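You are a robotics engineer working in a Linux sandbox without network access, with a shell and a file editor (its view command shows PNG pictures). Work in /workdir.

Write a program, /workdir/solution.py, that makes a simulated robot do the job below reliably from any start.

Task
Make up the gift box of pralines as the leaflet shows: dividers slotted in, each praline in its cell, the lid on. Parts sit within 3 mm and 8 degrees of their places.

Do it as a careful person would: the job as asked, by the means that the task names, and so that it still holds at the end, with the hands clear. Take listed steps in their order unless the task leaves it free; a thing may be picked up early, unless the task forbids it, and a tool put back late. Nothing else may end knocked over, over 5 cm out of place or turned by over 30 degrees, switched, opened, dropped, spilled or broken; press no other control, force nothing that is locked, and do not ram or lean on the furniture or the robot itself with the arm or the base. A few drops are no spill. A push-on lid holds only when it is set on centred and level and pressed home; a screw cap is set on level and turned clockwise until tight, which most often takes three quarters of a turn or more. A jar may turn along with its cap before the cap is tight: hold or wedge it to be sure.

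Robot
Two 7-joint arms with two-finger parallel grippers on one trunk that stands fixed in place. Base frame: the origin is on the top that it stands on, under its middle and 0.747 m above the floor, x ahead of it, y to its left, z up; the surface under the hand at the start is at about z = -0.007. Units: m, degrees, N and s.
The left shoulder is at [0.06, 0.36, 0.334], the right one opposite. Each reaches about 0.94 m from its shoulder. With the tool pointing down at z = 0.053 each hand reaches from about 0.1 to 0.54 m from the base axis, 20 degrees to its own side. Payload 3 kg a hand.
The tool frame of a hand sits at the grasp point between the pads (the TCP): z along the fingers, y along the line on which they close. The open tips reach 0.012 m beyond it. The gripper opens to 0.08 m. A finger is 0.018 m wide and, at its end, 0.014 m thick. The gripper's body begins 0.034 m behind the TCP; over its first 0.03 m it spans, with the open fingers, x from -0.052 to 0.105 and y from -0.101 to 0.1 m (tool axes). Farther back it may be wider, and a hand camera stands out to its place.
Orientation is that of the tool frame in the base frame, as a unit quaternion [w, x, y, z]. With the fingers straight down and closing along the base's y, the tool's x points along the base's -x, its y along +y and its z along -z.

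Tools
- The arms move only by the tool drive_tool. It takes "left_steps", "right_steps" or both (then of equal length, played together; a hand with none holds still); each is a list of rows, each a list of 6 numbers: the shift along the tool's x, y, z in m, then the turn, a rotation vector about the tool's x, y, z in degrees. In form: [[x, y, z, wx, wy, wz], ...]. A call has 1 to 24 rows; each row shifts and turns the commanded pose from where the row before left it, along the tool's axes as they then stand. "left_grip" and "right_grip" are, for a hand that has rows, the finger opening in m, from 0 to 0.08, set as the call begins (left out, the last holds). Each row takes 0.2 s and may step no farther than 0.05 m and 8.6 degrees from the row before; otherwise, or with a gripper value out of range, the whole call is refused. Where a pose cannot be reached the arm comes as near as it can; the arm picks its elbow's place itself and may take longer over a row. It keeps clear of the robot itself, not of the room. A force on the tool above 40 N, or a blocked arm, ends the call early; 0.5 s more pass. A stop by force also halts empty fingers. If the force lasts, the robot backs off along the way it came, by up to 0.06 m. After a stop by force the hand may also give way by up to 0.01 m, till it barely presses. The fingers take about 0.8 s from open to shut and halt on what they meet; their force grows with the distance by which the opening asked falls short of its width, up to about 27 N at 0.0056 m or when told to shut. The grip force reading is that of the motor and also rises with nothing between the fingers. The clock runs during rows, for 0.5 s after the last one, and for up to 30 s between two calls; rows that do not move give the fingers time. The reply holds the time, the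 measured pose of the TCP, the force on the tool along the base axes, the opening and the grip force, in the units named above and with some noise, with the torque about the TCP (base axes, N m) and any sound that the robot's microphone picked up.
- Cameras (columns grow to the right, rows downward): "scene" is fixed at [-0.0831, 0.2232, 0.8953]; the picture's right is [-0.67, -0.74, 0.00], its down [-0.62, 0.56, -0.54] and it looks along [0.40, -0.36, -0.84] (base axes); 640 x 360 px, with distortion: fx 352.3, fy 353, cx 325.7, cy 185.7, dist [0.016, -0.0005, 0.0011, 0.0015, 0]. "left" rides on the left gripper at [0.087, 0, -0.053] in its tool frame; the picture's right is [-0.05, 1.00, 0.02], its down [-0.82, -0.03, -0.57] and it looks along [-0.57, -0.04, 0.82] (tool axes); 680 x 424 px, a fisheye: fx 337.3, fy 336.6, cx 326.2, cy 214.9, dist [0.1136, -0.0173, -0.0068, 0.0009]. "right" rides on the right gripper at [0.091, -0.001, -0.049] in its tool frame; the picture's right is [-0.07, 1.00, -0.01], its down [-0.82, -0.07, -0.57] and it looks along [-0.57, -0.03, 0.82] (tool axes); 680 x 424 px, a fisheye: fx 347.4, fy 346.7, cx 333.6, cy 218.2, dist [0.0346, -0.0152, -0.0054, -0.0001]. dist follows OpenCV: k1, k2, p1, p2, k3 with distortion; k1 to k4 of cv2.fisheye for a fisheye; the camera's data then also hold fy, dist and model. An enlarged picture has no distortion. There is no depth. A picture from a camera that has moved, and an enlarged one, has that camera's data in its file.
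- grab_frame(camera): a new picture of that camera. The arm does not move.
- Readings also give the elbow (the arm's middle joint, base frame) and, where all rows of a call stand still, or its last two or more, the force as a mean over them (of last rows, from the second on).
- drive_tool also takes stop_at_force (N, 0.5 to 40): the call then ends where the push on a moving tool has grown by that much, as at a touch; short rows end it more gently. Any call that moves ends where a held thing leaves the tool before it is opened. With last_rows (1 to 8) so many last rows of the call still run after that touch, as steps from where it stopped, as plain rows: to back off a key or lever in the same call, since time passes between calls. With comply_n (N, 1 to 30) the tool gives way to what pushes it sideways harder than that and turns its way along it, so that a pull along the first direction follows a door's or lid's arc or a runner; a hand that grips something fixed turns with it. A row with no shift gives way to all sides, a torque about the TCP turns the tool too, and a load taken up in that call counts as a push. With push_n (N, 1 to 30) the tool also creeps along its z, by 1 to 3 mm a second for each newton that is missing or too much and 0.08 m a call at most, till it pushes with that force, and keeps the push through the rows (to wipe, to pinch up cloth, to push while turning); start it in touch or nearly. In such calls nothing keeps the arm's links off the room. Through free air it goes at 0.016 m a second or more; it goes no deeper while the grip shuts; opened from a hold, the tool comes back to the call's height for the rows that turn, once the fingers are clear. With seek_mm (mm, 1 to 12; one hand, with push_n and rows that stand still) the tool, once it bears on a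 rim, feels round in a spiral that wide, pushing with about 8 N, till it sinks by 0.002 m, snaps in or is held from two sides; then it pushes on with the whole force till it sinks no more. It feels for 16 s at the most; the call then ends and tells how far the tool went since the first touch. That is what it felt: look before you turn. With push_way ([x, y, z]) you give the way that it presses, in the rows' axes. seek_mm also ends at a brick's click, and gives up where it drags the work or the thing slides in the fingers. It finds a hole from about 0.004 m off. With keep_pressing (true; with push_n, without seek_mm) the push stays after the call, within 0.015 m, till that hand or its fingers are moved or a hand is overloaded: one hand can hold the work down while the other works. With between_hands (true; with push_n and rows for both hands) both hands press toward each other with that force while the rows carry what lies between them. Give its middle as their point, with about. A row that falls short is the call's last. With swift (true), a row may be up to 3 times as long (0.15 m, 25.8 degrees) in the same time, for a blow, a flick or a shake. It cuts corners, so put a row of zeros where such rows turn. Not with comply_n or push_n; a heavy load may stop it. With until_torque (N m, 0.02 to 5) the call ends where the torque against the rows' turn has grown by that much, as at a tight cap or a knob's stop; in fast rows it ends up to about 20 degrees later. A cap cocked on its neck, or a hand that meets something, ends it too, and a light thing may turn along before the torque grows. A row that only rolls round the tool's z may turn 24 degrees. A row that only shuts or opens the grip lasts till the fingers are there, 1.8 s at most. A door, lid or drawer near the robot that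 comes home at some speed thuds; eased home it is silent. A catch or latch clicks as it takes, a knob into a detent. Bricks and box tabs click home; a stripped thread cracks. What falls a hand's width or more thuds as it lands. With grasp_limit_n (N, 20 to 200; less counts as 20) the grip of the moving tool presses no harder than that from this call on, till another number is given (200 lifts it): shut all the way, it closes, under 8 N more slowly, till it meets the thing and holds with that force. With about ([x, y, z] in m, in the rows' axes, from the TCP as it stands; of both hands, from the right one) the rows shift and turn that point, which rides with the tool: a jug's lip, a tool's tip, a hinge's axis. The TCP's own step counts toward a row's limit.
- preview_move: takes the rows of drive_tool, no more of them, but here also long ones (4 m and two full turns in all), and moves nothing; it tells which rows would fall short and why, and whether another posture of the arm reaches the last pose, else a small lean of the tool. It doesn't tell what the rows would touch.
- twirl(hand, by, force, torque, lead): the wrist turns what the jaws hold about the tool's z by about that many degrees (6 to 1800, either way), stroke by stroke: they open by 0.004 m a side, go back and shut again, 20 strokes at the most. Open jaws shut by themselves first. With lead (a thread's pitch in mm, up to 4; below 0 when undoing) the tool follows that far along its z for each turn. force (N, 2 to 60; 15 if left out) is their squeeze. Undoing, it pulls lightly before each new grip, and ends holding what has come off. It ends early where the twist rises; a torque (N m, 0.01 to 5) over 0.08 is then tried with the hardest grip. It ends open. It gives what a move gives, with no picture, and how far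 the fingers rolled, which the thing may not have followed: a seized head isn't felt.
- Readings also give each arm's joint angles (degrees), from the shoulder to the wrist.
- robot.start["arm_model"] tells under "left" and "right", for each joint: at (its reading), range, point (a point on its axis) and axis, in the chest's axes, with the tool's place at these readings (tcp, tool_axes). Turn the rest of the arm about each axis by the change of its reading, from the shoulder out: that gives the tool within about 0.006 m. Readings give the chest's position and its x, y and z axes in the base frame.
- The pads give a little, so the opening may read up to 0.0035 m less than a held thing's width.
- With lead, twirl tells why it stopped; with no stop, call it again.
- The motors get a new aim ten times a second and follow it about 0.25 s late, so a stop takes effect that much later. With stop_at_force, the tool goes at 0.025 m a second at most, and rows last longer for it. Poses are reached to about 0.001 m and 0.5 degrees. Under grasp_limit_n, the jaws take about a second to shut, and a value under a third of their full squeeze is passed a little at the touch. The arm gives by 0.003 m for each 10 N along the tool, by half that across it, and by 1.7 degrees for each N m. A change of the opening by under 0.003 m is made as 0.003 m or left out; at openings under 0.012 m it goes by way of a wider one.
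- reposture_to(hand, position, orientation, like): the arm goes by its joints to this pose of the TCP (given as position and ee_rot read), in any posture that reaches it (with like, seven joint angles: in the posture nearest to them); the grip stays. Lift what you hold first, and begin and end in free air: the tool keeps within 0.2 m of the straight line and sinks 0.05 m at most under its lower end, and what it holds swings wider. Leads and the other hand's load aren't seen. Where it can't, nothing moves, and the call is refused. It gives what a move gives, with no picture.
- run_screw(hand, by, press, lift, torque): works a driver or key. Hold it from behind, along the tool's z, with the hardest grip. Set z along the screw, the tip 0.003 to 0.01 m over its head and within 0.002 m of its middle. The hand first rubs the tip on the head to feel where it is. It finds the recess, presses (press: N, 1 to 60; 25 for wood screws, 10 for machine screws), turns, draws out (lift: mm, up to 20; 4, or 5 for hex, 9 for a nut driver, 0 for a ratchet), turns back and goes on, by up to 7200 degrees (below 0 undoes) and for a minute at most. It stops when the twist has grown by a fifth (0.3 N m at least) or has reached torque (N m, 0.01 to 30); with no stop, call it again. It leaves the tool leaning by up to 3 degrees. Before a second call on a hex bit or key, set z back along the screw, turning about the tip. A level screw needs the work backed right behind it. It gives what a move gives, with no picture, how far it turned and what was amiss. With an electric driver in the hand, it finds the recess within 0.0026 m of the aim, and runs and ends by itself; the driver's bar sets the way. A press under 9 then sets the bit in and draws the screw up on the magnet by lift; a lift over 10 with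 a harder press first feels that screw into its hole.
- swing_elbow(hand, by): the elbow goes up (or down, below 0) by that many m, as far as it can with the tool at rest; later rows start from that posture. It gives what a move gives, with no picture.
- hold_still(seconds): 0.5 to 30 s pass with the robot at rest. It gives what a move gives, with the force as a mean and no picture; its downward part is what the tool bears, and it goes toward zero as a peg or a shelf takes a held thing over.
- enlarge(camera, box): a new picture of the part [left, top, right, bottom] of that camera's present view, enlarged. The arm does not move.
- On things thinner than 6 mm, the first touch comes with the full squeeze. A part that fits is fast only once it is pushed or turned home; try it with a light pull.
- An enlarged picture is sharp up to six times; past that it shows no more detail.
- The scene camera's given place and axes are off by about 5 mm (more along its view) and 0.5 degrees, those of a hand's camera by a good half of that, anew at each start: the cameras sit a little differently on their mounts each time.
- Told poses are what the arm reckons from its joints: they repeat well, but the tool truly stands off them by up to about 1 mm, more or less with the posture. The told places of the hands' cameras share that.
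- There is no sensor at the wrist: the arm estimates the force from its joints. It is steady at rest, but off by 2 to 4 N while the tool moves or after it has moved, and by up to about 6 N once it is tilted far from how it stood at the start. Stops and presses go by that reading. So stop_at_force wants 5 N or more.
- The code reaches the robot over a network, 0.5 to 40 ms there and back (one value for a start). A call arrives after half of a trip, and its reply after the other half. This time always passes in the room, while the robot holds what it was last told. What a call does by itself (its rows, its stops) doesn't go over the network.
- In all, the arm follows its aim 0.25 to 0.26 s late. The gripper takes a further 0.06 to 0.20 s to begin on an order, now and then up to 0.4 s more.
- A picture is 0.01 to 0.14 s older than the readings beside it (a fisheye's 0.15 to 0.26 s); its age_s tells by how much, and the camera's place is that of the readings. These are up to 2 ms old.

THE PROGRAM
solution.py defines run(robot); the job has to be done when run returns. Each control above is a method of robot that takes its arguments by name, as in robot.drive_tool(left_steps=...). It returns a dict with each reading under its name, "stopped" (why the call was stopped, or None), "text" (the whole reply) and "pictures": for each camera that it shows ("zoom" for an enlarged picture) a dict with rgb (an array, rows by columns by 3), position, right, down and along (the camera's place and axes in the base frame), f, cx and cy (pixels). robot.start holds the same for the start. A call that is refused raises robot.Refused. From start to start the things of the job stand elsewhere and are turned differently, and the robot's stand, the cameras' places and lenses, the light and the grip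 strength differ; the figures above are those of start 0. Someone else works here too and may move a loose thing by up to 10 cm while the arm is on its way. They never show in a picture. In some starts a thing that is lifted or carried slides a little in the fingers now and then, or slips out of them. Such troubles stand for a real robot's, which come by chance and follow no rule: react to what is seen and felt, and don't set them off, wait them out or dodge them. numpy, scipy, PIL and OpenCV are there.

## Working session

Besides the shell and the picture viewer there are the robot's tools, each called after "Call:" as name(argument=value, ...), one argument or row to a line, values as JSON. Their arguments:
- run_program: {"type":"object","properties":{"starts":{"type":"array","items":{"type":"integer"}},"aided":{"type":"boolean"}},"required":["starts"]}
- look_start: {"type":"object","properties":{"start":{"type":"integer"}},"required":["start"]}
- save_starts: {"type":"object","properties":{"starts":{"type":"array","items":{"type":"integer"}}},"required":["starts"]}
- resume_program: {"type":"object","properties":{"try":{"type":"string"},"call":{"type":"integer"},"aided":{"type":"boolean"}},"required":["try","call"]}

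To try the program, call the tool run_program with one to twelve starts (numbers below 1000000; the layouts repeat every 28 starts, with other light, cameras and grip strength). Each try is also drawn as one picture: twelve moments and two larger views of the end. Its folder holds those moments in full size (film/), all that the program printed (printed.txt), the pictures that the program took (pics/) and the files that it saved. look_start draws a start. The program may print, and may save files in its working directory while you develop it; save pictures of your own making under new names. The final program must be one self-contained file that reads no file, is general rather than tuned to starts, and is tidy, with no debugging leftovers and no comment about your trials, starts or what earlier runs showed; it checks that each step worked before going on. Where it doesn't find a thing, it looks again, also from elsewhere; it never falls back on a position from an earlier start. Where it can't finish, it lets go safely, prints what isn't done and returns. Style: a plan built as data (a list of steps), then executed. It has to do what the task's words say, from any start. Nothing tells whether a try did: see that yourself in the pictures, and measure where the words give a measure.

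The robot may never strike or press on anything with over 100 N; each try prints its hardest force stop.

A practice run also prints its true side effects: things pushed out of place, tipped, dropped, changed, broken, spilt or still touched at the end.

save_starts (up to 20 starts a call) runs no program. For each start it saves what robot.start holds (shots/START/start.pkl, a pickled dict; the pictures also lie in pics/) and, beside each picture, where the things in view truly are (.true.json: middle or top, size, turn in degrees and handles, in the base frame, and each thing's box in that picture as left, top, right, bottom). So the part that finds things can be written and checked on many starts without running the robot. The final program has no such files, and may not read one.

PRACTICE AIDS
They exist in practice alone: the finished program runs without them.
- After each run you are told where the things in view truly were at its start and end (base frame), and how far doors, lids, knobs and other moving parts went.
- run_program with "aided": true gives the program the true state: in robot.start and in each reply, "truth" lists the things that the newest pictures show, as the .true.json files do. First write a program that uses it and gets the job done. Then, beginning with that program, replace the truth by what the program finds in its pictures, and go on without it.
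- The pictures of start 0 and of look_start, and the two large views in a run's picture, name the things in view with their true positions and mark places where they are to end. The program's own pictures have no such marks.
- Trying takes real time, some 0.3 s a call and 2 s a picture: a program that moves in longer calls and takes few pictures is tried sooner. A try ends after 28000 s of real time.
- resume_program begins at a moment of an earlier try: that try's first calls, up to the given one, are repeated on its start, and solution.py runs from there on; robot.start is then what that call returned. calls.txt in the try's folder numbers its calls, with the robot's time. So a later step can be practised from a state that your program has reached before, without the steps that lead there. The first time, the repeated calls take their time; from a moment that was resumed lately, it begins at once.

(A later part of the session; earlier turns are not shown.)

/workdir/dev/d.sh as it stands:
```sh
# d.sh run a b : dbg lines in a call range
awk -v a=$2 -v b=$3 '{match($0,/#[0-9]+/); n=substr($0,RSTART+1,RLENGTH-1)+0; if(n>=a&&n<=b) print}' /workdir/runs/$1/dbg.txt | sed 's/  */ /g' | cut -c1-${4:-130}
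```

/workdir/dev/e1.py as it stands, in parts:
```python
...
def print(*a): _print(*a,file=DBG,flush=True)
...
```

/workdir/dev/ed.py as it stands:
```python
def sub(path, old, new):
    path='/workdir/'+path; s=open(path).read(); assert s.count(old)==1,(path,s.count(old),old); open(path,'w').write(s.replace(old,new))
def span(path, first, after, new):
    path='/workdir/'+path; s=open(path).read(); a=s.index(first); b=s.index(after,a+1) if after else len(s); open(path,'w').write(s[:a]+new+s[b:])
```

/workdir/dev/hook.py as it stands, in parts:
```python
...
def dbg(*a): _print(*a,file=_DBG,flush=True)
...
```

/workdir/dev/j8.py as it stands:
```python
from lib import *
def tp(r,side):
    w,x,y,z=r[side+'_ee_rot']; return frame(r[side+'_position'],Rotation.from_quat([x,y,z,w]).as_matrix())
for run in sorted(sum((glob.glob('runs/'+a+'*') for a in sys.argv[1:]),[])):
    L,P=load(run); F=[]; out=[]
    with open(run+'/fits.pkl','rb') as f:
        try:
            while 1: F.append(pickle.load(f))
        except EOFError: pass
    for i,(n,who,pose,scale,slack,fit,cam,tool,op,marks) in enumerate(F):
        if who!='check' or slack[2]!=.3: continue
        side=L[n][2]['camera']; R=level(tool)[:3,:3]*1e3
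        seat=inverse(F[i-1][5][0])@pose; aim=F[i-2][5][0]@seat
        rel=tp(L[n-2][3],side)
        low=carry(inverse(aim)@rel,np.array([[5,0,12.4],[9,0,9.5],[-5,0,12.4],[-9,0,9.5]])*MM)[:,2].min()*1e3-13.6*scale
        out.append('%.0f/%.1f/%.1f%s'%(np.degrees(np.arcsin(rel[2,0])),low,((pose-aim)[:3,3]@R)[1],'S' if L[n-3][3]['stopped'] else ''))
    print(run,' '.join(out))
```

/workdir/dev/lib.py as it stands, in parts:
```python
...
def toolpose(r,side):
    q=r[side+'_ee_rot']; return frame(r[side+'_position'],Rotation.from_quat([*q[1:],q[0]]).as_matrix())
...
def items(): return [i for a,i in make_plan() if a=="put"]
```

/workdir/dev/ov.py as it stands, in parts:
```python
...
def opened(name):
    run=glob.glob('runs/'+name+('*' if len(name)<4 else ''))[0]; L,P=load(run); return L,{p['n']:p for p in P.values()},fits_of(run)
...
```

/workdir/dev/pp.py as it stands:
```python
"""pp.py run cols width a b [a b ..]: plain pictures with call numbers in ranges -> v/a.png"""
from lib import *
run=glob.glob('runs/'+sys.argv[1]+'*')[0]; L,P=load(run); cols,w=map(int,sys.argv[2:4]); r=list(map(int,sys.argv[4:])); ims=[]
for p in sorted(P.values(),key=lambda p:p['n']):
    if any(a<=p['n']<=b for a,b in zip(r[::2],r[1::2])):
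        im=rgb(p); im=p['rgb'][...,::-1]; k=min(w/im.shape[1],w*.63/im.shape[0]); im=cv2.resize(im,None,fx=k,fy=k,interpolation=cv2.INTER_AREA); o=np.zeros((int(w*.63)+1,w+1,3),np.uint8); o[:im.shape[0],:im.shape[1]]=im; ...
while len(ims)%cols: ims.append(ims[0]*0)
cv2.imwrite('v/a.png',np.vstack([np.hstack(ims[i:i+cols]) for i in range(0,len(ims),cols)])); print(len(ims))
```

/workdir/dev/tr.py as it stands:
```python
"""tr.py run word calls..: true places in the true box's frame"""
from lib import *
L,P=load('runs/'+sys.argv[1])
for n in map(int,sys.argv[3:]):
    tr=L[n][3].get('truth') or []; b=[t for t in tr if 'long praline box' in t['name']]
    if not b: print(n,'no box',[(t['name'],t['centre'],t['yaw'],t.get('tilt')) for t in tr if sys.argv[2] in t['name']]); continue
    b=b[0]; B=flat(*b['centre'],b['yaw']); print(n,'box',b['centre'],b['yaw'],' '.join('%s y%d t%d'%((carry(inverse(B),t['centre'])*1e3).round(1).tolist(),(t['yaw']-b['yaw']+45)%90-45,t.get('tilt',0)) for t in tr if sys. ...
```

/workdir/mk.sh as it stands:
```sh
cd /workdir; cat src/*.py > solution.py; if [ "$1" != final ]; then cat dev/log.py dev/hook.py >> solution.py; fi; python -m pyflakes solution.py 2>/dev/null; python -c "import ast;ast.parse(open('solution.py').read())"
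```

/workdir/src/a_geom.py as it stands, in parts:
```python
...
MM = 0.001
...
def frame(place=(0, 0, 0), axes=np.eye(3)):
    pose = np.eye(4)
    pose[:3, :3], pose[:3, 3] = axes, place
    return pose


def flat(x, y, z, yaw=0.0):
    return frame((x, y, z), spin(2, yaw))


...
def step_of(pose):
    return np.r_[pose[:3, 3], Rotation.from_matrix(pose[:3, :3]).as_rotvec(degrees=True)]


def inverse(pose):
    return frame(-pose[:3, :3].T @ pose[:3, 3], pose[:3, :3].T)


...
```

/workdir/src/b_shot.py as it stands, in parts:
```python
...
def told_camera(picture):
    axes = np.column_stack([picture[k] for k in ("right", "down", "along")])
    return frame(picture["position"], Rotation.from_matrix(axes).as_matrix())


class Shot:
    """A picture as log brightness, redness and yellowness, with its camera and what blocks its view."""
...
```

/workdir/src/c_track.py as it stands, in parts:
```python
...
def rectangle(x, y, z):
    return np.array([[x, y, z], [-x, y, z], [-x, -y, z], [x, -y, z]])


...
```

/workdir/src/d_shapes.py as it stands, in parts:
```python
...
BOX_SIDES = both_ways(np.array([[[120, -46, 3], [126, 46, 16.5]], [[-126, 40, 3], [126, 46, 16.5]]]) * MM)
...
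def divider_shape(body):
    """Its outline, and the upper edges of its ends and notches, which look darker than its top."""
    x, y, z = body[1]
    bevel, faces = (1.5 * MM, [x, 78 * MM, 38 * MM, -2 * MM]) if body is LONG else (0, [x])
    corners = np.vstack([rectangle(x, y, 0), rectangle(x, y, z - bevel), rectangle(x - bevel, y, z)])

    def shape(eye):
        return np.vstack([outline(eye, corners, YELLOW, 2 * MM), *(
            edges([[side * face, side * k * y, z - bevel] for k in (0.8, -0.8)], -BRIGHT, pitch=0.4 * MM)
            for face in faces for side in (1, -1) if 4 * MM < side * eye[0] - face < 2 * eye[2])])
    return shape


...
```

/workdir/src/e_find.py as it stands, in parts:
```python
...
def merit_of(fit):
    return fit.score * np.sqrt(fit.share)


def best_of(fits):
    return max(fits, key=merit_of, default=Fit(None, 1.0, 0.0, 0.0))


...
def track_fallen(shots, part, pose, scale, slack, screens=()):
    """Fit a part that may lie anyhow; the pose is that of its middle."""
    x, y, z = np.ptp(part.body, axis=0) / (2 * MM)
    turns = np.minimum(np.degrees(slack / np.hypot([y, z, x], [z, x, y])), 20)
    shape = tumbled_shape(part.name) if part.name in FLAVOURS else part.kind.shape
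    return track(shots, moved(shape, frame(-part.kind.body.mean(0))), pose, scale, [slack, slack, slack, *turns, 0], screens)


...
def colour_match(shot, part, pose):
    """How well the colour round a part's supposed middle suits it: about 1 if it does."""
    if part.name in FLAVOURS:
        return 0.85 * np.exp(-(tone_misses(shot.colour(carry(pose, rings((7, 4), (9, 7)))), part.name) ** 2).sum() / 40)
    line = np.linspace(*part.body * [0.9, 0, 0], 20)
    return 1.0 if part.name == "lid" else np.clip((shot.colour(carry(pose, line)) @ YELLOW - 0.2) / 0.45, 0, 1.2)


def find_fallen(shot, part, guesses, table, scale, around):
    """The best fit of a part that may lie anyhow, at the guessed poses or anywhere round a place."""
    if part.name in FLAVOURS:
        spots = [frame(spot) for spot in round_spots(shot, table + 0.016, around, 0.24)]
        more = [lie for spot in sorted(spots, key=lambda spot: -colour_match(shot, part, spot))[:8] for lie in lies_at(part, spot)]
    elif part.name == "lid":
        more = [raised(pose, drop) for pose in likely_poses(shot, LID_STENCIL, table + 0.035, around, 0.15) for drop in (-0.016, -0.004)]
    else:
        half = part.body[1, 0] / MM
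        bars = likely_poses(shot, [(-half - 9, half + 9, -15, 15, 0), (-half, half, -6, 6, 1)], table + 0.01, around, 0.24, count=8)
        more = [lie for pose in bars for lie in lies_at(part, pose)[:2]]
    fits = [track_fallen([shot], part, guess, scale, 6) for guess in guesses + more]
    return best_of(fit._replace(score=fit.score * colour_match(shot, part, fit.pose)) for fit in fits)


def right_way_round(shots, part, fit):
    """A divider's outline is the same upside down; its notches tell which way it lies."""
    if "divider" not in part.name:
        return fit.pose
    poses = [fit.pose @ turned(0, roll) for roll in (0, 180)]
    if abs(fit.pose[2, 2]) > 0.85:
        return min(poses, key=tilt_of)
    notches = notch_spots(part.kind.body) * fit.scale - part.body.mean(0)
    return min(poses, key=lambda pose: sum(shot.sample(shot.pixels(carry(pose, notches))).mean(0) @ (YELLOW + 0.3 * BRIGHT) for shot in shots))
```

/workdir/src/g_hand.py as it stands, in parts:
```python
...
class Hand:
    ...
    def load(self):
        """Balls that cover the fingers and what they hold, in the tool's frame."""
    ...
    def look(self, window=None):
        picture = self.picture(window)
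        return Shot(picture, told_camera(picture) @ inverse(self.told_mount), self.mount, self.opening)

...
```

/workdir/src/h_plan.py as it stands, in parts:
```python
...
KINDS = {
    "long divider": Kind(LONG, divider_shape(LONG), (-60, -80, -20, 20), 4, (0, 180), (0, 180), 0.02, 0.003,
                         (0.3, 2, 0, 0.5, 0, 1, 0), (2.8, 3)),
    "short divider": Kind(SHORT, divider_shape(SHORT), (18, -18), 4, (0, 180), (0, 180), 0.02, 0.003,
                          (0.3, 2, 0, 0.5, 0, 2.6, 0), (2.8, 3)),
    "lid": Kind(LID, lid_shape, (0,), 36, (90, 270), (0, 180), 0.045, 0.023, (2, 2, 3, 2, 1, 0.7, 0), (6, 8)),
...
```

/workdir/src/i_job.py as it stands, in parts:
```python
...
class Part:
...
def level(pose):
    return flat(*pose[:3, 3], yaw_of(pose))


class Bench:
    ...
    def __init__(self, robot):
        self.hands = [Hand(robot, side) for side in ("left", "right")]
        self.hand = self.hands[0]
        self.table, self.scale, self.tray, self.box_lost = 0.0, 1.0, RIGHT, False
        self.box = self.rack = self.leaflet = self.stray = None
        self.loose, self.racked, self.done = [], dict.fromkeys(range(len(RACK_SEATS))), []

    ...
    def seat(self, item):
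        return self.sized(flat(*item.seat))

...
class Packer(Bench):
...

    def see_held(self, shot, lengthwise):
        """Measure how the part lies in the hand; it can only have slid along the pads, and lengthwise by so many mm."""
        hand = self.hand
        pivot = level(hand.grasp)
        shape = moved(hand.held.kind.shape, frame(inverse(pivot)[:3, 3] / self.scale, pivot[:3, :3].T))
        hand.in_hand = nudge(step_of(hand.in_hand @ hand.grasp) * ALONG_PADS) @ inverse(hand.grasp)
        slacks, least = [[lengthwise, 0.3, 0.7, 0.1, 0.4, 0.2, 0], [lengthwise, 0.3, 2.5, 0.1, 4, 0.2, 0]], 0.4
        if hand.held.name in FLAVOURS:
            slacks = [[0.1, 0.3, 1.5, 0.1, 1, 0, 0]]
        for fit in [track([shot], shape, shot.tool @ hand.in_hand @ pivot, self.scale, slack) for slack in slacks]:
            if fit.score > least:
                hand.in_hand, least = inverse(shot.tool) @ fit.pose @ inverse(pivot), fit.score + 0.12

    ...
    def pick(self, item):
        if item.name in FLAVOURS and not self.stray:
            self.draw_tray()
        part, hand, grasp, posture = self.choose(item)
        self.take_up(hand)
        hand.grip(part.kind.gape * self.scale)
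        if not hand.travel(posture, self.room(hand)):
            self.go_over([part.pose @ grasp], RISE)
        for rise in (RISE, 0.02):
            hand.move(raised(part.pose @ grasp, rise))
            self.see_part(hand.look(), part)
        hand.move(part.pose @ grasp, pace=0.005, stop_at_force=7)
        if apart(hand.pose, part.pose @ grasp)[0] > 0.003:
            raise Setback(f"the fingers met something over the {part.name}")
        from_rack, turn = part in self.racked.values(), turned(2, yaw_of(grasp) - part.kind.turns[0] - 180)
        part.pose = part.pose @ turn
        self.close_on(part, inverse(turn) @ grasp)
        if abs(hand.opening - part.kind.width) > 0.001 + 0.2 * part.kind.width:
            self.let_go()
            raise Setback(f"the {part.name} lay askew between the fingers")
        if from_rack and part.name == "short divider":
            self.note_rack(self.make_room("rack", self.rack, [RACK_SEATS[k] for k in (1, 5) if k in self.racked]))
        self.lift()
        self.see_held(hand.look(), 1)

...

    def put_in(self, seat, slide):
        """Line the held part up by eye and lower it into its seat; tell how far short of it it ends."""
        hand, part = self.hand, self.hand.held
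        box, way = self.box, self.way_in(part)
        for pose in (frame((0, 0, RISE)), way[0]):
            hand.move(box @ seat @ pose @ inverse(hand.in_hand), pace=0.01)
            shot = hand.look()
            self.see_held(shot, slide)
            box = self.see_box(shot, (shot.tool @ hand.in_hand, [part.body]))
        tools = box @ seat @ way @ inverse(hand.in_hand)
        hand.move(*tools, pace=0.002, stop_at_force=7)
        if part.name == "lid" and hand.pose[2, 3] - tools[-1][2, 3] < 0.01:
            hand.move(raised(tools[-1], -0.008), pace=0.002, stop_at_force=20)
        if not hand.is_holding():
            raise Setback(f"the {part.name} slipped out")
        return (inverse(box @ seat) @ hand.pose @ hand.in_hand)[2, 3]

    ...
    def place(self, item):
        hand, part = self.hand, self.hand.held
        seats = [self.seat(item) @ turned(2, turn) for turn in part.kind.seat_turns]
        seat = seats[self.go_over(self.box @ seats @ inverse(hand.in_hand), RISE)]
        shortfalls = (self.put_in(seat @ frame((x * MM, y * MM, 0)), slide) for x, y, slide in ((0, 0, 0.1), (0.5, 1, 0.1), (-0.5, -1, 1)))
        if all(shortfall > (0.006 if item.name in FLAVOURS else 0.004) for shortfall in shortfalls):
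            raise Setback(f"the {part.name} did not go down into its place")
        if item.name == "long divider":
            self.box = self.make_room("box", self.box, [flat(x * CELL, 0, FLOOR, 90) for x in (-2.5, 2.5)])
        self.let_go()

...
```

```bash
cd /workdir/dev; python - <<'E'
from ed import *
sub('src/d_shapes.py','''    x, y, z = body[1]
    bevel, faces''','''    x, y, z = body[1] * [1, 0.92, 1]
    bevel, faces''')
sub('src/d_shapes.py','rectangle(x, y, 0), rectangle(x, y, z - bevel)','rectangle(x, 0.78 * y, 0), rectangle(x, y, z - bevel)')
sub('src/d_shapes.py','"""Its outline, and the upper edges','"""Its outline, which tapers downward, and the upper edges')
span('src/i_job.py','    def see_held(self, shot, lengthwise):','        hand = self.hand\n        pivot','''    def see_held(self, shot, lengthwise, margin):
        """Measure how the part lies in the hand: lengthwise it may be off by so many mm; a slide has to fit better by the margin."""
''')
sub('src/i_job.py','fit.score + 0.12','fit.score + margin')
sub('src/i_job.py','self.see_held(hand.look(), 1)','self.see_held(hand.look(), 1, 0.12)')
sub('src/i_job.py','def put_in(self, seat, slide):','def put_in(self, seat, *doubts):')
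sub('src/i_job.py','self.see_held(shot, slide)','self.see_held(shot, *doubts)')
span('src/i_job.py','        shortfalls = (','        if all(shortfall','''        shortfalls = (self.put_in(seat @ flat(0, np.radians(swing) * part.body[1, 0], 0, swing), *doubts)
                      for swing, *doubts in ((0, 0.1, 0.12), (0.45, 0.1, 0.04), (-0.45, 1, 0.04)))
''')
E
cd /workdir
cat > dev/t_st.py <<'E'
from ov import *
for run,n0,calls,k in (('042_start69',302,(302,317),5),('042_start60',207,(207,222),5),('042_start90',106,(106,122),0)):
    L,B,F=opened(run); e=[e for e in F if e[0]==n0 and e[1]=='see_box'][0]; box=level(e[5][0]); s=e[3]; its=items()
    ns=[n for n in sorted(B) if calls[0]<n<=calls[1]+3]; z=[e for e in F if e[1]=='find_stray' and e[0]>n0][0]
    def sh(n):
        p=B[n]; rgb(p); c=[e for e in F if e[0]>=n0-40 and B[max(k for k in B if k<=e[0])]['cam']==p['cam']][0]; pc=B[max(k for k in B if k<=c[0])]; T=toolpose(p['last'],p['cam'])
        return Shot(p,T,inverse(T)@told_camera(p)@inverse(told_camera(pc))@c[6],.08)
    things=[(box,BOX_SIDES*s)]+[(box@flat(*np.multiply(i.seat[:3],s),i.seat[3]),np.array([KINDS[i.name].body])*s) for i in its[:k]]
    part=Part(its[k].name,box@flat(*np.multiply(its[k].seat[:3],s),its[k].seat[3]),s); mid=frame(part.body.mean(0))
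    for up in (1.5,9):
        S=sh(ns[0]); S.screens+=[(p,np.sort(b,1)+np.array([[-1.5]*3,[1.5,1.5,up]])*MM) for p,b in things]
        g=track_fallen([S],part,part.pose@mid,s,6); f=find_fallen(S,part,[part.pose@mid],box[2,3],s,box[:2,3])
        print(run,up,'guess %.2f %.2f c%.2f'%(g.score,g.share,colour_match(S,part,g.pose)),(step_of(inverse(part.pose@mid)@g.pose)*[1e3,1e3,1e3,1,1,1]).round(),'best %.2f'%merit_of(f),(step_of(inverse(part.pose@mid)@f.pose)*[1e3,1e3,1e3,1,1,1]).round())
E
python dev/t_st.py | head -c 1500;  sh dev/d.sh 042_start60 208 250 100 | grep -v "cpu\|see_box\|see_held" | head -c 1000
```

```text
042_start69 1.5 guess 0.83 0.73 c1.03 [-1. -1.  0. 10. -0.  1.] best 0.77 [ -54.  188.    1.   10. -152.  -79.]
042_start69 9 guess 0.82 0.70 c1.03 [ 0. -1.  0. 10. -0.  1.] best 0.77 [ -54.  188.    1.   10. -152.  -79.]
042_start60 1.5 guess 0.85 0.72 c0.59 [ -1.   0.   0. -12.   0.   0.] best 0.42 [ -1.   0.   0. -12.   0.   0.]
042_start60 9 guess 0.85 0.70 c0.58 [ -0.   0.   0. -12.   0.   0.] best 0.42 [ -0.   0.   0. -12.   0.   0.]
042_start90 1.5 guess 0.92 0.91 c1.14 [-3. -2.  0.  3. -0.  0.] best 1.01 [-3. -2.  0.  3. -0.  0.]
042_start90 9 guess 0.92 0.91 c1.14 [-3. -2.  0.  3. -0.  0.] best 1.01 [-3. -2.  0.  3. -0.  0.]
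 #222 find_stray p [277. 129.4 19.6] yaw -32.27 tilt [ 5.69 -4.15] s 1.0422 score 0.73 share 0.87
 #222 find_stray p [274.4 127.6 11.3] yaw -31.93 tilt [-24.31 -28.08] s 1.0422 score 0.54 share 0.76
 #222 find_stray p [276.7 127. 20.5] yaw -31.89 tilt [-10.26 -29.03] s 1.0422 score 0.50 share 0.89
 #222 find_stray p [277. 129.4 19.6] yaw -32.28 tilt [ 5.69 -4.13] s 1.0422 score 0.73 share 0.87
 #232 see_part p [276.2 128.6 11. ] yaw -32.37 tilt [ 5.8 -3.95] s 1.0422 score 0.60 share 0.84
 #234 see_part p [276. 128.6 10.7] yaw -32.52 tilt [ 5.99 -3.75] s 1.0422 score 0.60 share 0.82
```

```bash
cd /workdir/dev; python - <<'E'
from ed import *
span('src/e_find.py','    fits = [track_fallen([shot], part, guess, scale, 6) for guess in guesses + more]','\n\ndef right_way_round','''    fits = [track_fallen([shot], part, guess, scale, 6) for guess in guesses + more]
    favours = [1.25] * len(guesses) + [1] * len(more)
    return best_of(fit._replace(score=favour * fit.score * colour_match(shot, part, fit.pose)) for fit, favour in zip(fits, favours))
''')
E
cd /workdir; cat > dev/t_lid.py <<'E'
from lib import *
for run in sorted(glob.glob('runs/'+sys.argv[1]+'*')):
    L,P=load(run); s=''
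    for n,name,kw,r in L:
        if kw.get('stop_at_force')==20:
            sd='left' if 'left_steps' in kw else 'right'
            for k in (n-2,n-1,n): r=L[k][3]; s+=' z%.1f F%.0f%s'%(r[sd+'_position'][2]*1e3,r[sd+'_force'][2],'!' if r['stopped'] else '') if sd+'_position' in r else ''
    print(run[5:],s,[l.split('check')[1].strip() for l in open(run+'/dbg.txt') if ' check [' in l][-1])
E
python dev/t_lid.py 042 | sed 's/  */ /g' | head -c 1800; python dev/j7.py 042 | tail -n 8 | head -c 1200; python dev/j8.py 042 | tail -n 12 | cut -c1-200| head -c 1500
```

```text
042_start43 z43.2 F1! z43.1 F2! [ 1.3 1.3 0.9 -0.8 -0.2 -0.2] score 0.91 share 0.97
042_start49 z46.6 F0! z46.6 F-0! [-0.7 0.5 0.7 -0.9 0.2 -0.3] score 0.80 share 0.76
042_start50 z48.5 F3 z48.5 F2! [-2. 0.8 2.5 0.2 0.4 -0.2] score 0.84 share 0.69
042_start51 z51.3 F-0! z51.3 F1! [-0.9 -0. 3.3 0.1 0.4 -0.4] score 0.82 share 0.70
042_start60 z53.9 F3! z53.9 F1! [ 0.9 0.6 1.2 -0.9 -0.1 -0. ] score 0.84 share 0.80
042_start61 z48.4 F2! z48.4 F1! [-2.5 0.3 3.3 -0. 0.5 -0.1] score 0.77 share 0.68
042_start66 z43.0 F2! z42.9 F1! [-0.4 1.7 1.4 -1.7 0.1 0. ] score 0.84 share 0.82
042_start69 [-0. -2.5 0. -0.2 -0. 1.1] score 0.70 share 0.82
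042_start74 z48.9 F1! z48.9 F2! [ 1. 1.7 2. 0. -0.5 0.2] score 0.92 share 0.70
042_start84 z47.0 F3 z46.9 F1! [-1.7 1.2 0.2 -0.7 0.3 0.1] score 0.84 share 0.80
042_start87 z47.7 F4 z47.6 F3! [-1. 0.5 0.9 -1.6 -0.1 -0. ] score 0.82 share 0.85
042_start90 z44.3 F2! z44.3 F2! [-2.2 0.7 2.6 0.4 0.7 -0.1] score 0.86 share 0.68Traceback (most recent call last):
  File "/workdir/dev/j7.py", line 16, in <module>
    assert F[i-1][1]=='see_box' and F[i-2][1]=='see_box' and F[i-3][1]=='see_held'
           ^^^^^^^^^^^^^^^^^^^^^^^^^^^^^^^^^^^^^^^^^^^^^^^^^^^^^^^^^^^^^^^^^^^^^^^
AssertionError
Traceback (most recent call last):
  File "/workdir/dev/j8.py", line 14, in <module>
    rel=tp(L[n-2][3],side)
  File "/workdir/dev/j8.py", line 3, in tp
    w,x,y,z=r[side+'_ee_rot']; return frame(r[side+'_position'],Rotation.from_quat([x,y,z,w]).as_matrix())
            ~^^^^^^^^^^^^^^^^
KeyError: 'right_ee_rot'
```

```bash
cd /workdir; sed -i 's/-0.008), pace=0.002, stop_at_force=20/-0.008), pace=0.001, stop_at_force=20/' src/i_job.py; sh mk.sh; N=8 python dev/fake.py 2 7 | head -c 600; cp -r src src_bak_043
```

```text
 2 l-10ll22l22l32l42ll |  balked 0 calls 215 cpu 21
 7 rrrrrr12r-10r |  balked 0 calls 210 cpu 12
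```

Call:
run_program(
  starts=[57,58,63,64,65,67,68,97,70,72,73,103],
  aided=true,
)

```text
start 57: the program ran to its end; ended at 826 s after 670 calls; force stops 0; side effects: none; picture: runs/043_start57/film.png
truly, at the start (base frame, m): long praline box middle [0.322, 0.211, 0.007], turned -14.0 degrees; long gold divider middle [0.369, 0.438, 0.013], turned -117.0 degrees; short gold divider middle [0.341, 0.537, 0.013], turned -117.0 degrees; short gold divider middle [0.323, 0.504, 0.013], turned -117.0 degrees; short gold divider middle [0.306, 0.47, 0.013], turned -117.0 degrees; short gold divider middle [0.289, 0.437, 0.013], turned -117.0 degrees; short gold divider middle [0.272, 0.403, 0.013], turned -117.0 degrees; dark praline middle [0.156, -0.102, 0.016], turned 83.0 degrees; white praline middle [0.134, -0.193, 0.016], turned 57.0 degrees; cherry praline middle [0.295, -0.208, 0.016], turned -122.0 degrees; pistachio praline middle [0.161, -0.164, 0.016], turned -88.0 degrees; milk praline middle [0.208, -0.147, 0.016], turned -120.0 degrees; orange praline middle [0.296, -0.073, 0.016], turned 118.0 degrees; dark praline middle [0.199, -0.191, 0.016], turned -96.0 degrees; white praline middle [0.241, -0.098, 0.016], turned 61.0 degrees; cherry praline middle [0.236, -0.039, 0.016], turned 101.0 degrees
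truly, at the end (base frame, m): long praline box middle [0.326, 0.214, 0.007], turned -14.0 degrees; milk praline middle [0.273, 0.248, 0.015], turned -65.0 degrees; blue box lid middle [0.325, 0.214, 0.029], turned 166.0 degrees; divider rack middle [0.324, 0.461, 0.005], turned -117.0 degrees; praline box leaflet middle [0.614, 0.018, 0.14], turned -90.0 degrees; steel praline tray middle [0.224, -0.13, 0.003], turned -98.0 degrees

start 58: the program ran to its end; ended at 669 s after 561 calls; force stops 0; side effects: none; picture: runs/043_start58/film.png
truly, at the start (base frame, m): long praline box middle [0.284, 0.081, -0.001], turned -164.0 degrees; long gold divider middle [0.324, 0.409, 0.005], turned -135.0 degrees; short gold divider middle [0.327, 0.512, 0.005], turned -135.0 degrees; short gold divider middle [0.301, 0.485, 0.005], turned -135.0 degrees; short gold divider middle [0.274, 0.458, 0.005], turned -135.0 degrees; short gold divider middle [0.248, 0.432, 0.005], turned -135.0 degrees; short gold divider middle [0.221, 0.405, 0.005], turned -135.0 degrees; dark praline middle [0.163, -0.106, 0.007], turned 110.0 degrees; white praline middle [0.282, -0.228, 0.007], turned -154.0 degrees; cherry praline middle [0.144, -0.141, 0.007], turned -87.0 degrees; pistachio praline middle [0.286, -0.134, 0.007], turned -104.0 degrees; milk praline middle [0.228, -0.254, 0.007], turned -133.0 degrees; orange praline middle [0.228, -0.202, 0.007], turned 58.0 degrees; dark praline middle [0.224, -0.15, 0.007], turned -31.0 degrees; white praline middle [0.213, -0.081, 0.007], turned -150.0 degrees; cherry praline middle [0.169, -0.237, 0.007], turned -6.0 degrees
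truly, at the end (base frame, m): long praline box middle [0.284, 0.087, -0.001], turned -164.0 degrees; blue box lid middle [0.283, 0.088, 0.021], turned -165.0 degrees; divider rack middle [0.287, 0.445, -0.003], turned -135.0 degrees; steel praline tray middle [0.215, -0.17, -0.006], turned -83.0 degrees; praline box leaflet middle [0.535, -0.16, 0.115], turned -94.0 degrees

start 63: the program ran to its end; ended at 711 s after 591 calls; force stops 0; side effects: none; picture: runs/043_start63/film.png
truly, at the start (base frame, m): long praline box middle [0.28, -0.081, 0.003], turned 157.0 degrees; long gold divider middle [0.324, 0.149, 0.009], turned -91.0 degrees; short gold divider middle [0.253, 0.226, 0.009], turned -91.0 degrees; short gold divider middle [0.252, 0.188, 0.009], turned -91.0 degrees; short gold divider middle [0.252, 0.15, 0.009], turned -91.0 degrees; short gold divider middle [0.251, 0.112, 0.009], turned -91.0 degrees; short gold divider middle [0.251, 0.073, 0.009], turned -91.0 degrees; dark praline middle [0.318, -0.54, 0.012], turned 168.0 degrees; white praline middle [0.418, -0.506, 0.012], turned -13.0 degrees; cherry praline middle [0.331, -0.386, 0.012], turned -98.0 degrees; pistachio praline middle [0.404, -0.372, 0.012], turned 60.0 degrees; milk praline middle [0.302, -0.34, 0.012], turned -104.0 degrees; orange praline middle [0.246, -0.353, 0.012], turned -125.0 degrees; dark praline middle [0.36, -0.309, 0.012], turned 20.0 degrees; white praline middle [0.347, -0.434, 0.012], turned 7.0 degrees; cherry praline middle [0.392, -0.433, 0.012], turned 53.0 degrees
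truly, at the end (base frame, m): long praline box middle [0.279, -0.083, 0.003], turned 157.0 degrees; blue box lid middle [0.279, -0.083, 0.026], turned 157.0 degrees; steel praline tray middle [0.348, -0.423, -0.001], turned -70.0 degrees; praline box leaflet middle [0.625, -0.217, 0.118], turned -100.0 degrees; divider rack middle [0.271, 0.15, 0.001], turned -91.0 degrees

start 64: the program ran to its end; ended at 751 s after 611 calls; force stops 0; side effects: none; picture: runs/043_start64/film.png
truly, at the start (base frame, m): long praline box middle [0.174, 0.151, 0.001], turned -10.0 degrees; long gold divider middle [0.319, 0.376, 0.006], turned -90.0 degrees; short gold divider middle [0.246, 0.455, 0.006], turned -90.0 degrees; short gold divider middle [0.246, 0.416, 0.006], turned -90.0 degrees; short gold divider middle [0.246, 0.377, 0.006], turned -90.0 degrees; short gold divider middle [0.245, 0.338, 0.006], turned -90.0 degrees; short gold divider middle [0.245, 0.298, 0.006], turned -90.0 degrees; dark praline middle [0.35, -0.006, 0.009], turned 7.0 degrees; white praline middle [0.332, -0.197, 0.009], turned -11.0 degrees; cherry praline middle [0.399, -0.176, 0.009], turned -3.0 degrees; pistachio praline middle [0.375, -0.05, 0.009], turned 59.0 degrees; milk praline middle [0.287, -0.184, 0.009], turned -119.0 degrees; orange praline middle [0.241, -0.016, 0.009], turned 39.0 degrees; dark praline middle [0.385, -0.096, 0.009], turned -79.0 degrees; white praline middle [0.299, 0.008, 0.009], turned 145.0 degrees; cherry praline middle [0.261, -0.094, 0.009], turned 142.0 degrees
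truly, at the end (base frame, m): long praline box middle [0.175, 0.155, 0.001], turned -10.0 degrees; blue box lid middle [0.176, 0.156, 0.023], turned 170.0 degrees; steel praline tray middle [0.313, -0.098, -0.004], turned -73.0 degrees; divider rack middle [0.265, 0.377, -0.002], turned -90.0 degrees; praline box leaflet middle [0.574, -0.139, 0.123], turned -100.0 degrees

start 65: the program ran to its end; ended at 427 s after 381 calls; force stops 0; side effects: none; picture: runs/043_start65/film.png
truly, at the start (base frame, m): long praline box middle [0.282, 0.018, 0.002], turned -170.0 degrees; long gold divider middle [0.328, 0.24, 0.007], turned -84.0 degrees; short gold divider middle [0.249, 0.31, 0.007], turned -84.0 degrees; short gold divider middle [0.253, 0.272, 0.007], turned -84.0 degrees; short gold divider middle [0.256, 0.233, 0.007], turned -84.0 degrees; short gold divider middle [0.26, 0.195, 0.007], turned -84.0 degrees; short gold divider middle [0.264, 0.157, 0.007], turned -84.0 degrees; dark praline middle [0.234, -0.144, 0.01], turned 165.0 degrees; white praline middle [0.344, -0.272, 0.01], turned 165.0 degrees; cherry praline middle [0.245, -0.328, 0.01], turned -41.0 degrees; pistachio praline middle [0.343, -0.324, 0.01], turned -162.0 degrees; milk praline middle [0.288, -0.32, 0.01], turned 61.0 degrees; orange praline middle [0.242, -0.277, 0.01], turned 104.0 degrees; dark praline middle [0.335, -0.147, 0.01], turned 96.0 degrees; white praline middle [0.283, -0.256, 0.01], turned 32.0 degrees; cherry praline middle [0.321, -0.231, 0.01], turned 16.0 degrees
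truly, at the end (base frame, m): long praline box middle [0.283, 0.02, 0.002], turned -169.0 degrees; long gold divider middle [0.283, 0.02, 0.004], turned 11.0 degrees; short gold divider middle [0.248, 0.313, 0.007], turned -84.0 degrees; short gold divider middle [0.252, 0.275, 0.007], turned -84.0 degrees; short gold divider middle [0.254, 0.215, 0.002], turned -172.0 degrees; short gold divider middle [0.363, 0.035, 0.003], turned -170.0 degrees; short gold divider middle [0.204, 0.005, 0.003], turned 10.0 degrees; dark praline middle [0.234, -0.144, 0.01], turned 165.0 degrees; white praline middle [0.344, -0.272, 0.01], turned 165.0 degrees; cherry praline middle [0.245, -0.328, 0.01], turned -41.0 degrees; pistachio praline middle [0.343, -0.324, 0.01], turned -162.0 degrees; milk praline middle [0.288, -0.32, 0.01], turned 61.0 degrees; orange praline middle [0.242, -0.277, 0.01], turned 104.0 degrees; dark praline middle [0.335, -0.147, 0.01], turned 96.0 degrees; white praline middle [0.283, -0.256, 0.01], turned 32.0 degrees; cherry praline middle [0.321, -0.231, 0.01], turned 16.0 degrees

start 67: the program ran to its end; ended at 740 s after 603 calls; force stops 0; side effects: none; picture: runs/043_start67/film.png
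truly, at the start (base frame, m): long praline box middle [0.298, 0.142, 0.007], turned -21.0 degrees; long gold divider middle [0.345, 0.362, 0.013], turned -136.0 degrees; short gold divider middle [0.35, 0.465, 0.013], turned -136.0 degrees; short gold divider middle [0.323, 0.438, 0.013], turned -136.0 degrees; short gold divider middle [0.296, 0.412, 0.013], turned -136.0 degrees; short gold divider middle [0.269, 0.386, 0.013], turned -136.0 degrees; short gold divider middle [0.241, 0.36, 0.013], turned -136.0 degrees; dark praline middle [0.308, -0.151, 0.016], turned 152.0 degrees; white praline middle [0.282, -0.269, 0.016], turned 76.0 degrees; cherry praline middle [0.368, -0.24, 0.016], turned 91.0 degrees; pistachio praline middle [0.341, -0.105, 0.016], turned -37.0 degrees; milk praline middle [0.38, -0.278, 0.016], turned -105.0 degrees; orange praline middle [0.383, -0.087, 0.016], turned -60.0 degrees; dark praline middle [0.432, -0.187, 0.016], turned 31.0 degrees; white praline middle [0.432, -0.278, 0.016], turned 173.0 degrees; cherry praline middle [0.411, -0.22, 0.016], turned -64.0 degrees
truly, at the end (base frame, m): long praline box middle [0.304, 0.147, 0.007], turned -21.0 degrees; long gold divider middle [0.304, 0.146, 0.009], turned 159.0 degrees; blue box lid middle [0.304, 0.146, 0.029], turned 159.0 degrees; divider rack middle [0.308, 0.398, 0.005], turned -136.0 degrees; steel praline tray middle [0.373, -0.197, 0.003], turned -99.0 degrees; praline box leaflet middle [0.642, -0.046, 0.141], turned -102.0 degrees

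start 68: the program ran to its end; ended at 743 s after 610 calls; force stops 0; side effects: none; picture: runs/043_start68/film.png
truly, at the start (base frame, m): long praline box middle [0.276, 0.016, 0.007], turned 21.0 degrees; long gold divider middle [0.345, 0.243, 0.013], turned -94.0 degrees; short gold divider middle [0.28, 0.324, 0.013], turned -94.0 degrees; short gold divider middle [0.277, 0.286, 0.013], turned -94.0 degrees; short gold divider middle [0.274, 0.248, 0.013], turned -94.0 degrees; short gold divider middle [0.271, 0.211, 0.013], turned -94.0 degrees; short gold divider middle [0.268, 0.173, 0.013], turned -94.0 degrees; dark praline middle [0.333, -0.308, 0.015], turned -132.0 degrees; white praline middle [0.41, -0.279, 0.015], turned 2.0 degrees; cherry praline middle [0.368, -0.358, 0.015], turned 9.0 degrees; pistachio praline middle [0.313, -0.236, 0.015], turned 79.0 degrees; milk praline middle [0.368, -0.249, 0.015], turned -53.0 degrees; orange praline middle [0.402, -0.319, 0.015], turned -12.0 degrees; dark praline middle [0.428, -0.368, 0.015], turned 70.0 degrees; white praline middle [0.313, -0.191, 0.015], turned -140.0 degrees; cherry praline middle [0.29, -0.303, 0.015], turned -18.0 degrees
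truly, at the end (base frame, m): long praline box middle [0.275, 0.014, 0.007], turned 20.0 degrees; blue box lid middle [0.274, 0.013, 0.029], turned 20.0 degrees; divider rack middle [0.293, 0.247, 0.005], turned -95.0 degrees; steel praline tray middle [0.354, -0.28, 0.002], turned -93.0 degrees; praline box leaflet middle [0.615, -0.092, 0.129], turned -88.0 degrees

start 97: the program ran to its end; ended at 903 s after 709 calls; force stops 0; side effects: none; picture: runs/043_start97/film.png
truly, at the start (base frame, m): long praline box middle [0.218, 0.16, 0.007], turned -48.0 degrees; long gold divider middle [0.465, 0.434, 0.012], turned -100.0 degrees; short gold divider middle [0.41, 0.519, 0.012], turned -100.0 degrees; short gold divider middle [0.403, 0.483, 0.012], turned -100.0 degrees; short gold divider middle [0.397, 0.446, 0.012], turned -100.0 degrees; short gold divider middle [0.39, 0.41, 0.012], turned -100.0 degrees; short gold divider middle [0.384, 0.374, 0.012], turned -100.0 degrees; dark praline middle [0.174, -0.203, 0.015], turned -36.0 degrees; white praline middle [0.063, -0.163, 0.015], turned 123.0 degrees; cherry praline middle [0.147, -0.237, 0.015], turned -123.0 degrees; pistachio praline middle [0.238, -0.074, 0.015], turned -16.0 degrees; milk praline middle [0.105, -0.166, 0.015], turned -7.0 degrees; orange praline middle [0.084, -0.086, 0.015], turned -137.0 degrees; dark praline middle [0.14, -0.127, 0.015], turned -37.0 degrees; white praline middle [0.167, -0.075, 0.015], turned -155.0 degrees; cherry praline middle [0.049, -0.214, 0.015], turned 20.0 degrees
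truly, at the end (base frame, m): long praline box middle [0.249, 0.132, 0.007], turned -48.0 degrees; long gold divider middle [0.249, 0.132, 0.009], turned 132.0 degrees; short gold divider middle [0.301, 0.075, 0.009], turned 132.0 degrees; short gold divider middle [0.276, 0.104, 0.009], turned 132.0 degrees; short gold divider middle [0.25, 0.133, 0.009], turned 132.0 degrees; short gold divider middle [0.223, 0.161, 0.009], turned 133.0 degrees; short gold divider middle [0.197, 0.19, 0.009], turned 133.0 degrees; dark praline middle [0.329, 0.072, 0.015], turned 7.0 degrees; white praline middle [0.303, 0.101, 0.015], turned 101.0 degrees; cherry praline middle [0.222, 0.134, 0.015], turned 104.0 degrees; pistachio praline middle [0.248, 0.106, 0.015], turned 3.0 degrees; milk praline middle [0.225, 0.187, 0.015], turned -30.0 degrees; orange praline middle [0.199, 0.217, 0.015], turned -140.0 degrees; dark praline middle [0.171, 0.192, 0.015], turned -71.0 degrees; white praline middle [0.196, 0.162, 0.015], turned 172.0 degrees; cherry praline middle [0.276, 0.13, 0.015], turned 3.0 degrees

start 70: the program ran to its end; ended at 766 s after 610 calls; force stops 0; side effects: none; picture: runs/043_start70/film.png
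truly, at the start (base frame, m): long praline box middle [0.21, 0.112, 0.005], turned -2.0 degrees; long gold divider middle [0.359, 0.311, 0.01], turned -125.0 degrees; short gold divider middle [0.344, 0.412, 0.01], turned -125.0 degrees; short gold divider middle [0.322, 0.382, 0.01], turned -125.0 degrees; short gold divider middle [0.301, 0.351, 0.01], turned -125.0 degrees; short gold divider middle [0.28, 0.32, 0.01], turned -125.0 degrees; short gold divider middle [0.258, 0.289, 0.01], turned -125.0 degrees; dark praline middle [0.269, -0.289, 0.013], turned 135.0 degrees; white praline middle [0.28, -0.186, 0.013], turned -54.0 degrees; cherry praline middle [0.388, -0.266, 0.013], turned 150.0 degrees; pistachio praline middle [0.352, -0.31, 0.013], turned 115.0 degrees; milk praline middle [0.304, -0.127, 0.013], turned 27.0 degrees; orange praline middle [0.344, -0.188, 0.013], turned 160.0 degrees; dark praline middle [0.228, -0.295, 0.013], turned -175.0 degrees; white praline middle [0.228, -0.223, 0.013], turned -97.0 degrees; cherry praline middle [0.396, -0.215, 0.013], turned -89.0 degrees
truly, at the end (base frame, m): long praline box middle [0.211, 0.12, 0.005], turned -2.0 degrees; blue box lid middle [0.211, 0.119, 0.027], turned -2.0 degrees; steel praline tray middle [0.32, -0.222, 0.0], turned -113.0 degrees; divider rack middle [0.317, 0.341, 0.003], turned -125.0 degrees; praline box leaflet middle [0.625, -0.105, 0.128], turned -96.0 degrees

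start 72: the program ran to its end; ended at 758 s after 606 calls; force stops 0; side effects: none; picture: runs/043_start72/film.png
truly, at the start (base frame, m): long praline box middle [0.322, -0.199, 0.004], turned -129.0 degrees; long gold divider middle [0.249, 0.109, 0.01], turned -109.0 degrees; short gold divider middle [0.192, 0.17, 0.009], turned -109.0 degrees; short gold divider middle [0.18, 0.132, 0.009], turned -109.0 degrees; short gold divider middle [0.167, 0.095, 0.009], turned -109.0 degrees; short gold divider middle [0.155, 0.058, 0.009], turned -109.0 degrees; dark praline middle [0.318, -0.443, 0.012], turned 36.0 degrees; white praline middle [0.428, -0.551, 0.012], turned -132.0 degrees; cherry praline middle [0.318, -0.572, 0.012], turned 70.0 degrees; pistachio praline middle [0.285, -0.468, 0.012], turned 109.0 degrees; milk praline middle [0.371, -0.46, 0.012], turned -120.0 degrees; orange praline middle [0.333, -0.495, 0.012], turned -65.0 degrees; dark praline middle [0.369, -0.544, 0.012], turned 27.0 degrees; white praline middle [0.423, -0.595, 0.012], turned 38.0 degrees; cherry praline middle [0.408, -0.488, 0.012], turned -50.0 degrees; pistachio praline middle [0.293, -0.631, 0.012], turned -21.0 degrees
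truly, at the end (base frame, m): long praline box middle [0.32, -0.196, 0.004], turned -130.0 degrees; blue box lid middle [0.319, -0.196, 0.027], turned 51.0 degrees; divider rack middle [0.199, 0.126, 0.001], turned -109.0 degrees; steel praline tray middle [0.345, -0.538, -0.001], turned -79.0 degrees; praline box leaflet middle [0.592, -0.41, 0.136], turned -91.0 degrees

start 73: the program ran to its end; ended at 829 s after 674 calls; force stops 0; side effects: none; picture: runs/043_start73/film.png
truly, at the start (base frame, m): long praline box middle [0.349, -0.084, -0.001], turned -2.0 degrees; long gold divider middle [0.289, 0.222, 0.004], turned -100.0 degrees; short gold divider middle [0.233, 0.307, 0.004], turned -100.0 degrees; short gold divider middle [0.227, 0.271, 0.004], turned -100.0 degrees; short gold divider middle [0.221, 0.234, 0.004], turned -100.0 degrees; short gold divider middle [0.214, 0.197, 0.004], turned -100.0 degrees; short gold divider middle [0.208, 0.161, 0.004], turned -100.0 degrees; dark praline middle [0.373, -0.344, 0.006], turned 51.0 degrees; white praline middle [0.458, -0.452, 0.006], turned -22.0 degrees; cherry praline middle [0.393, -0.437, 0.006], turned 1.0 degrees; pistachio praline middle [0.432, -0.363, 0.006], turned -22.0 degrees; milk praline middle [0.42, -0.407, 0.006], turned 177.0 degrees; orange praline middle [0.48, -0.391, 0.006], turned -172.0 degrees; dark praline middle [0.352, -0.29, 0.006], turned 80.0 degrees; white praline middle [0.333, -0.341, 0.006], turned 161.0 degrees; cherry praline middle [0.399, -0.303, 0.006], turned -174.0 degrees
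truly, at the end (base frame, m): long praline box middle [0.35, -0.085, -0.001], turned -1.0 degrees; long gold divider middle [0.35, -0.085, 0.0], turned -1.0 degrees; short gold divider middle [0.389, -0.086, 0.0], turned 179.0 degrees; short gold divider middle [0.272, -0.085, 0.0], turned 0.0 degrees; short gold divider middle [0.428, -0.086, 0.0], turned 179.0 degrees; blue box lid middle [0.349, -0.085, 0.02], turned -1.0 degrees; steel praline tray middle [0.39, -0.383, -0.006], turned -48.0 degrees; praline box leaflet middle [0.626, -0.133, 0.121], turned -83.0 degrees

start 103: the program ran to its end; ended at 738 s after 599 calls; force stops 0; side effects: none; picture: runs/043_start103/film.png
truly, at the start (base frame, m): long praline box middle [0.341, 0.014, 0.003], turned 166.0 degrees; long gold divider middle [0.296, 0.304, 0.009], turned -68.0 degrees; short gold divider middle [0.203, 0.347, 0.009], turned -68.0 degrees; short gold divider middle [0.217, 0.313, 0.009], turned -68.0 degrees; short gold divider middle [0.231, 0.278, 0.009], turned -68.0 degrees; short gold divider middle [0.245, 0.243, 0.009], turned -68.0 degrees; short gold divider middle [0.259, 0.208, 0.009], turned -68.0 degrees; dark praline middle [0.332, -0.274, 0.012], turned -123.0 degrees; white praline middle [0.324, -0.452, 0.012], turned 84.0 degrees; cherry praline middle [0.314, -0.329, 0.012], turned 126.0 degrees; pistachio praline middle [0.246, -0.407, 0.012], turned -101.0 degrees; milk praline middle [0.343, -0.378, 0.012], turned -178.0 degrees; orange praline middle [0.256, -0.359, 0.012], turned -64.0 degrees; dark praline middle [0.263, -0.448, 0.012], turned -116.0 degrees; white praline middle [0.308, -0.407, 0.012], turned 96.0 degrees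; cherry praline middle [0.377, -0.309, 0.012], turned -22.0 degrees
truly, at the end (base frame, m): long praline box middle [0.341, 0.009, 0.003], turned 166.0 degrees; blue box lid middle [0.342, 0.009, 0.025], turned 166.0 degrees; steel praline tray middle [0.312, -0.362, -0.001], turned -75.0 degrees; praline box leaflet middle [0.597, -0.274, 0.128], turned -99.0 degrees; divider rack middle [0.248, 0.284, 0.001], turned -68.0 degrees
```

```bash
cd /workdir; cat > dev/sum.sh <<'E'
cd /workdir; python dev/judge.py $1 | sed 's/ [a-z][a-z]:NONE//g; s/ [a-z][a-z][01]\.[0-6]\b//g; s/ [a-z][a-z]0\.[7-9]\b//g; s/scale.*\]//' | cut -c1-220 | head -c 2000; for d in runs/$1*; do grep -E '^PRINT' $d/dbg.txt | sed "s/^PRINT/${d#*start}/; s/Setback with the //; s/; the commanded.*//" | cut -c1-130 | head -n 10; done | head -c 4500
E
sh dev/sum.sh 043
```

```text
043_start103  pi2.0 pi1.8 mi2.0 li1.0z1
043_start57  da2.1 ch1.7 li1.0z1
043_start58  wh1.9 da1.8 li1.4z1
043_start63  mi1.9 li0.0z1
043_start64  wh1.7 pi1.9 li1.4z-0
043_start65 
043_start67  ch1.7 li1.0z1
043_start68  ch1.8 or1.7 li1.4z0
043_start70  pi1.7 li1.0z1
043_start72  pi1.7 ch2.2 li1.0z0
043_start73  da2.1 li1.0z-0
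043_start97  da1.7
103 #419 orange: the orange is not where it was.
57 #260 white: stopped in row 2 (left hand): the held thing left the tool
57 #535 milk: stopped (left hand): the held thing left the tool
58 #350 cherry: stopped in row 1 (left hand): the held thing left the tool
63 #394 cherry: the cherry is not where it was.
64 #282 dark: the dark is not where it was.
65 #123 short divider: the short divider did not go down into its place.
65 #144 short divider: the short divider did not go down into its place.
65 #230 short divider: stopped (right hand): the held thing left the tool
65 #250 short divider: the fingers missed the short divider.
65 #271 short divider: the fingers missed the short divider.
65 #292 short divider: the fingers missed the short divider.
65 #312 short divider: the fingers missed the short divider.
65 #333 short divider: the fingers missed the short divider.
65 #353 short divider: the fingers missed the short divider.
65 #373 short divider: the fingers missed the short divider.
68 #418 orange: the orange is not where it was.
72 #448 orange: the orange is not where it was.
73 #144 short divider: the short divider did not go down into its place.
73 #146 short divider: the right hand does not get over the place.
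97 #543 milk: stopped in row 4 (left hand): the held thing left the tool
97 #635 lid: stopped (right hand): the held thing left the tool
97 #663 lid: stopped in row 5 (right hand): the held thing left the tool
```

```bash
cd /workdir; sh dev/d.sh 043_start97 630 720 110 | grep -v "choose\|!!\|put_in\|see_box" | head -c 3600; python dev/pp.py 043_start97 4 320 664 712
```

```text
 #630 see_part p [579.3 237.7 -0.5] yaw 51.02 tilt [0.02 0.1 ] s 0.9688 score 0.90 share 0.90
 #634 see_held [ -0.2 -0.2 -0.4 179.9 0.2 -0.3] score 0.90 share 0.69
 #634 see_held [ -0.2 -0.2 -0.3 179.9 0.2 -0.3] score 0.90 share 0.69
#635 place lid cpu 150
PRINT #635 Setback with the lid: stopped (right hand): the held thing left the tool; the commanded pose is now
#636 recover lid cpu 150
#639 find_stray lid cpu 150
 #652 find_stray p [556.9 234.7 14.7] yaw 60.11 tilt [-0.38 0.09] s 0.9688 score 0.82 share 0.98
 #652 find_stray p [562.2 232.4 15.6] yaw 58.47 tilt [ 48.63 -30. ] s 0.9688 score 0.21 share 0.98
 #652 find_stray p [557.5 234.6 14. ] yaw 60.13 tilt [ 7.36 -4.1 ] s 0.9688 score 0.59 share 0.98
 #652 find_stray p [557.9 234.2 10.2] yaw 60.06 tilt [-21.12 12.36] s 0.9688 score 0.50 share 0.98
#653 pick lid cpu 153
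 #658 see_part p [556.9 233.4 -1.2] yaw 60.14 tilt [-0.12 0.2 ] s 0.9688 score 0.89 share 0.93
 #660 see_part p [556.6 233.1 -1.4] yaw 60.10 tilt [0.01 0.18] s 0.9688 score 0.90 share 0.91
PRINT #663 Setback with the lid: stopped in row 5 (right hand): the held thing left the tool; the commanded po
#664 recover lid cpu 153
#667 find_stray lid cpu 153
 #680 find_stray p [557. 234.6 14.2] yaw 60.23 tilt [-0.56 0.3 ] s 0.9688 score 0.83 share 0.98
 #680 find_stray p [561. 233.2 15. ] yaw 58.76 tilt [ 48.5 -29.68] s 0.9688 score 0.21 share 0.98
 #680 find_stray p [557.3 234.4 11.9] yaw 60.20 tilt [12.28 -6.72] s 0.9688 score 0.55 share 0.98
 #680 find_stray p [557.4 234.2 10. ] yaw 60.20 tilt [-18.18 10.7 ] s 0.9688 score 0.50 share 0.98
#681 pick lid cpu 156
 #686 see_part p [556.2 233.3 -1.2] yaw 60.29 tilt [-0.24 0.26] s 0.9688 score 0.90 share 0.92
 #688 see_part p [556.5 233.6 -0.8] yaw 60.24 tilt [0. 0.13] s 0.9688 score 0.91 share 0.90
 #692 see_held [ 0. -0.2 -0.6 179.9 -0. 0.3] score 0.87 share 0.69
 #692 see_held [ 0. -0.2 -0.6 179.9 -0. 0.2] score 0.87 share 0.68
#693 place lid cpu 156
 #696 see_held [ 0.1 -0.2 -0.5 180. -0.1 0.1] score 0.68 share 0.69
 #696 see_held [ 0.1 -0.2 -0.5 180. -0.1 0. ] score 0.67 share 0.68
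 #698 see_held [ 0.1 -0.2 -0.6 179.9 -0. 0.1] score 0.89 share 0.68
 #698 see_held [ 0.1 -0.2 -0.6 179.9 -0. 0.1] score 0.89 share 0.68
#703 check lid cpu 157
 #706 check [ 1.8 1.4 3.1 0.3 -0.3 0.1] score 0.83 share 0.69
16
```

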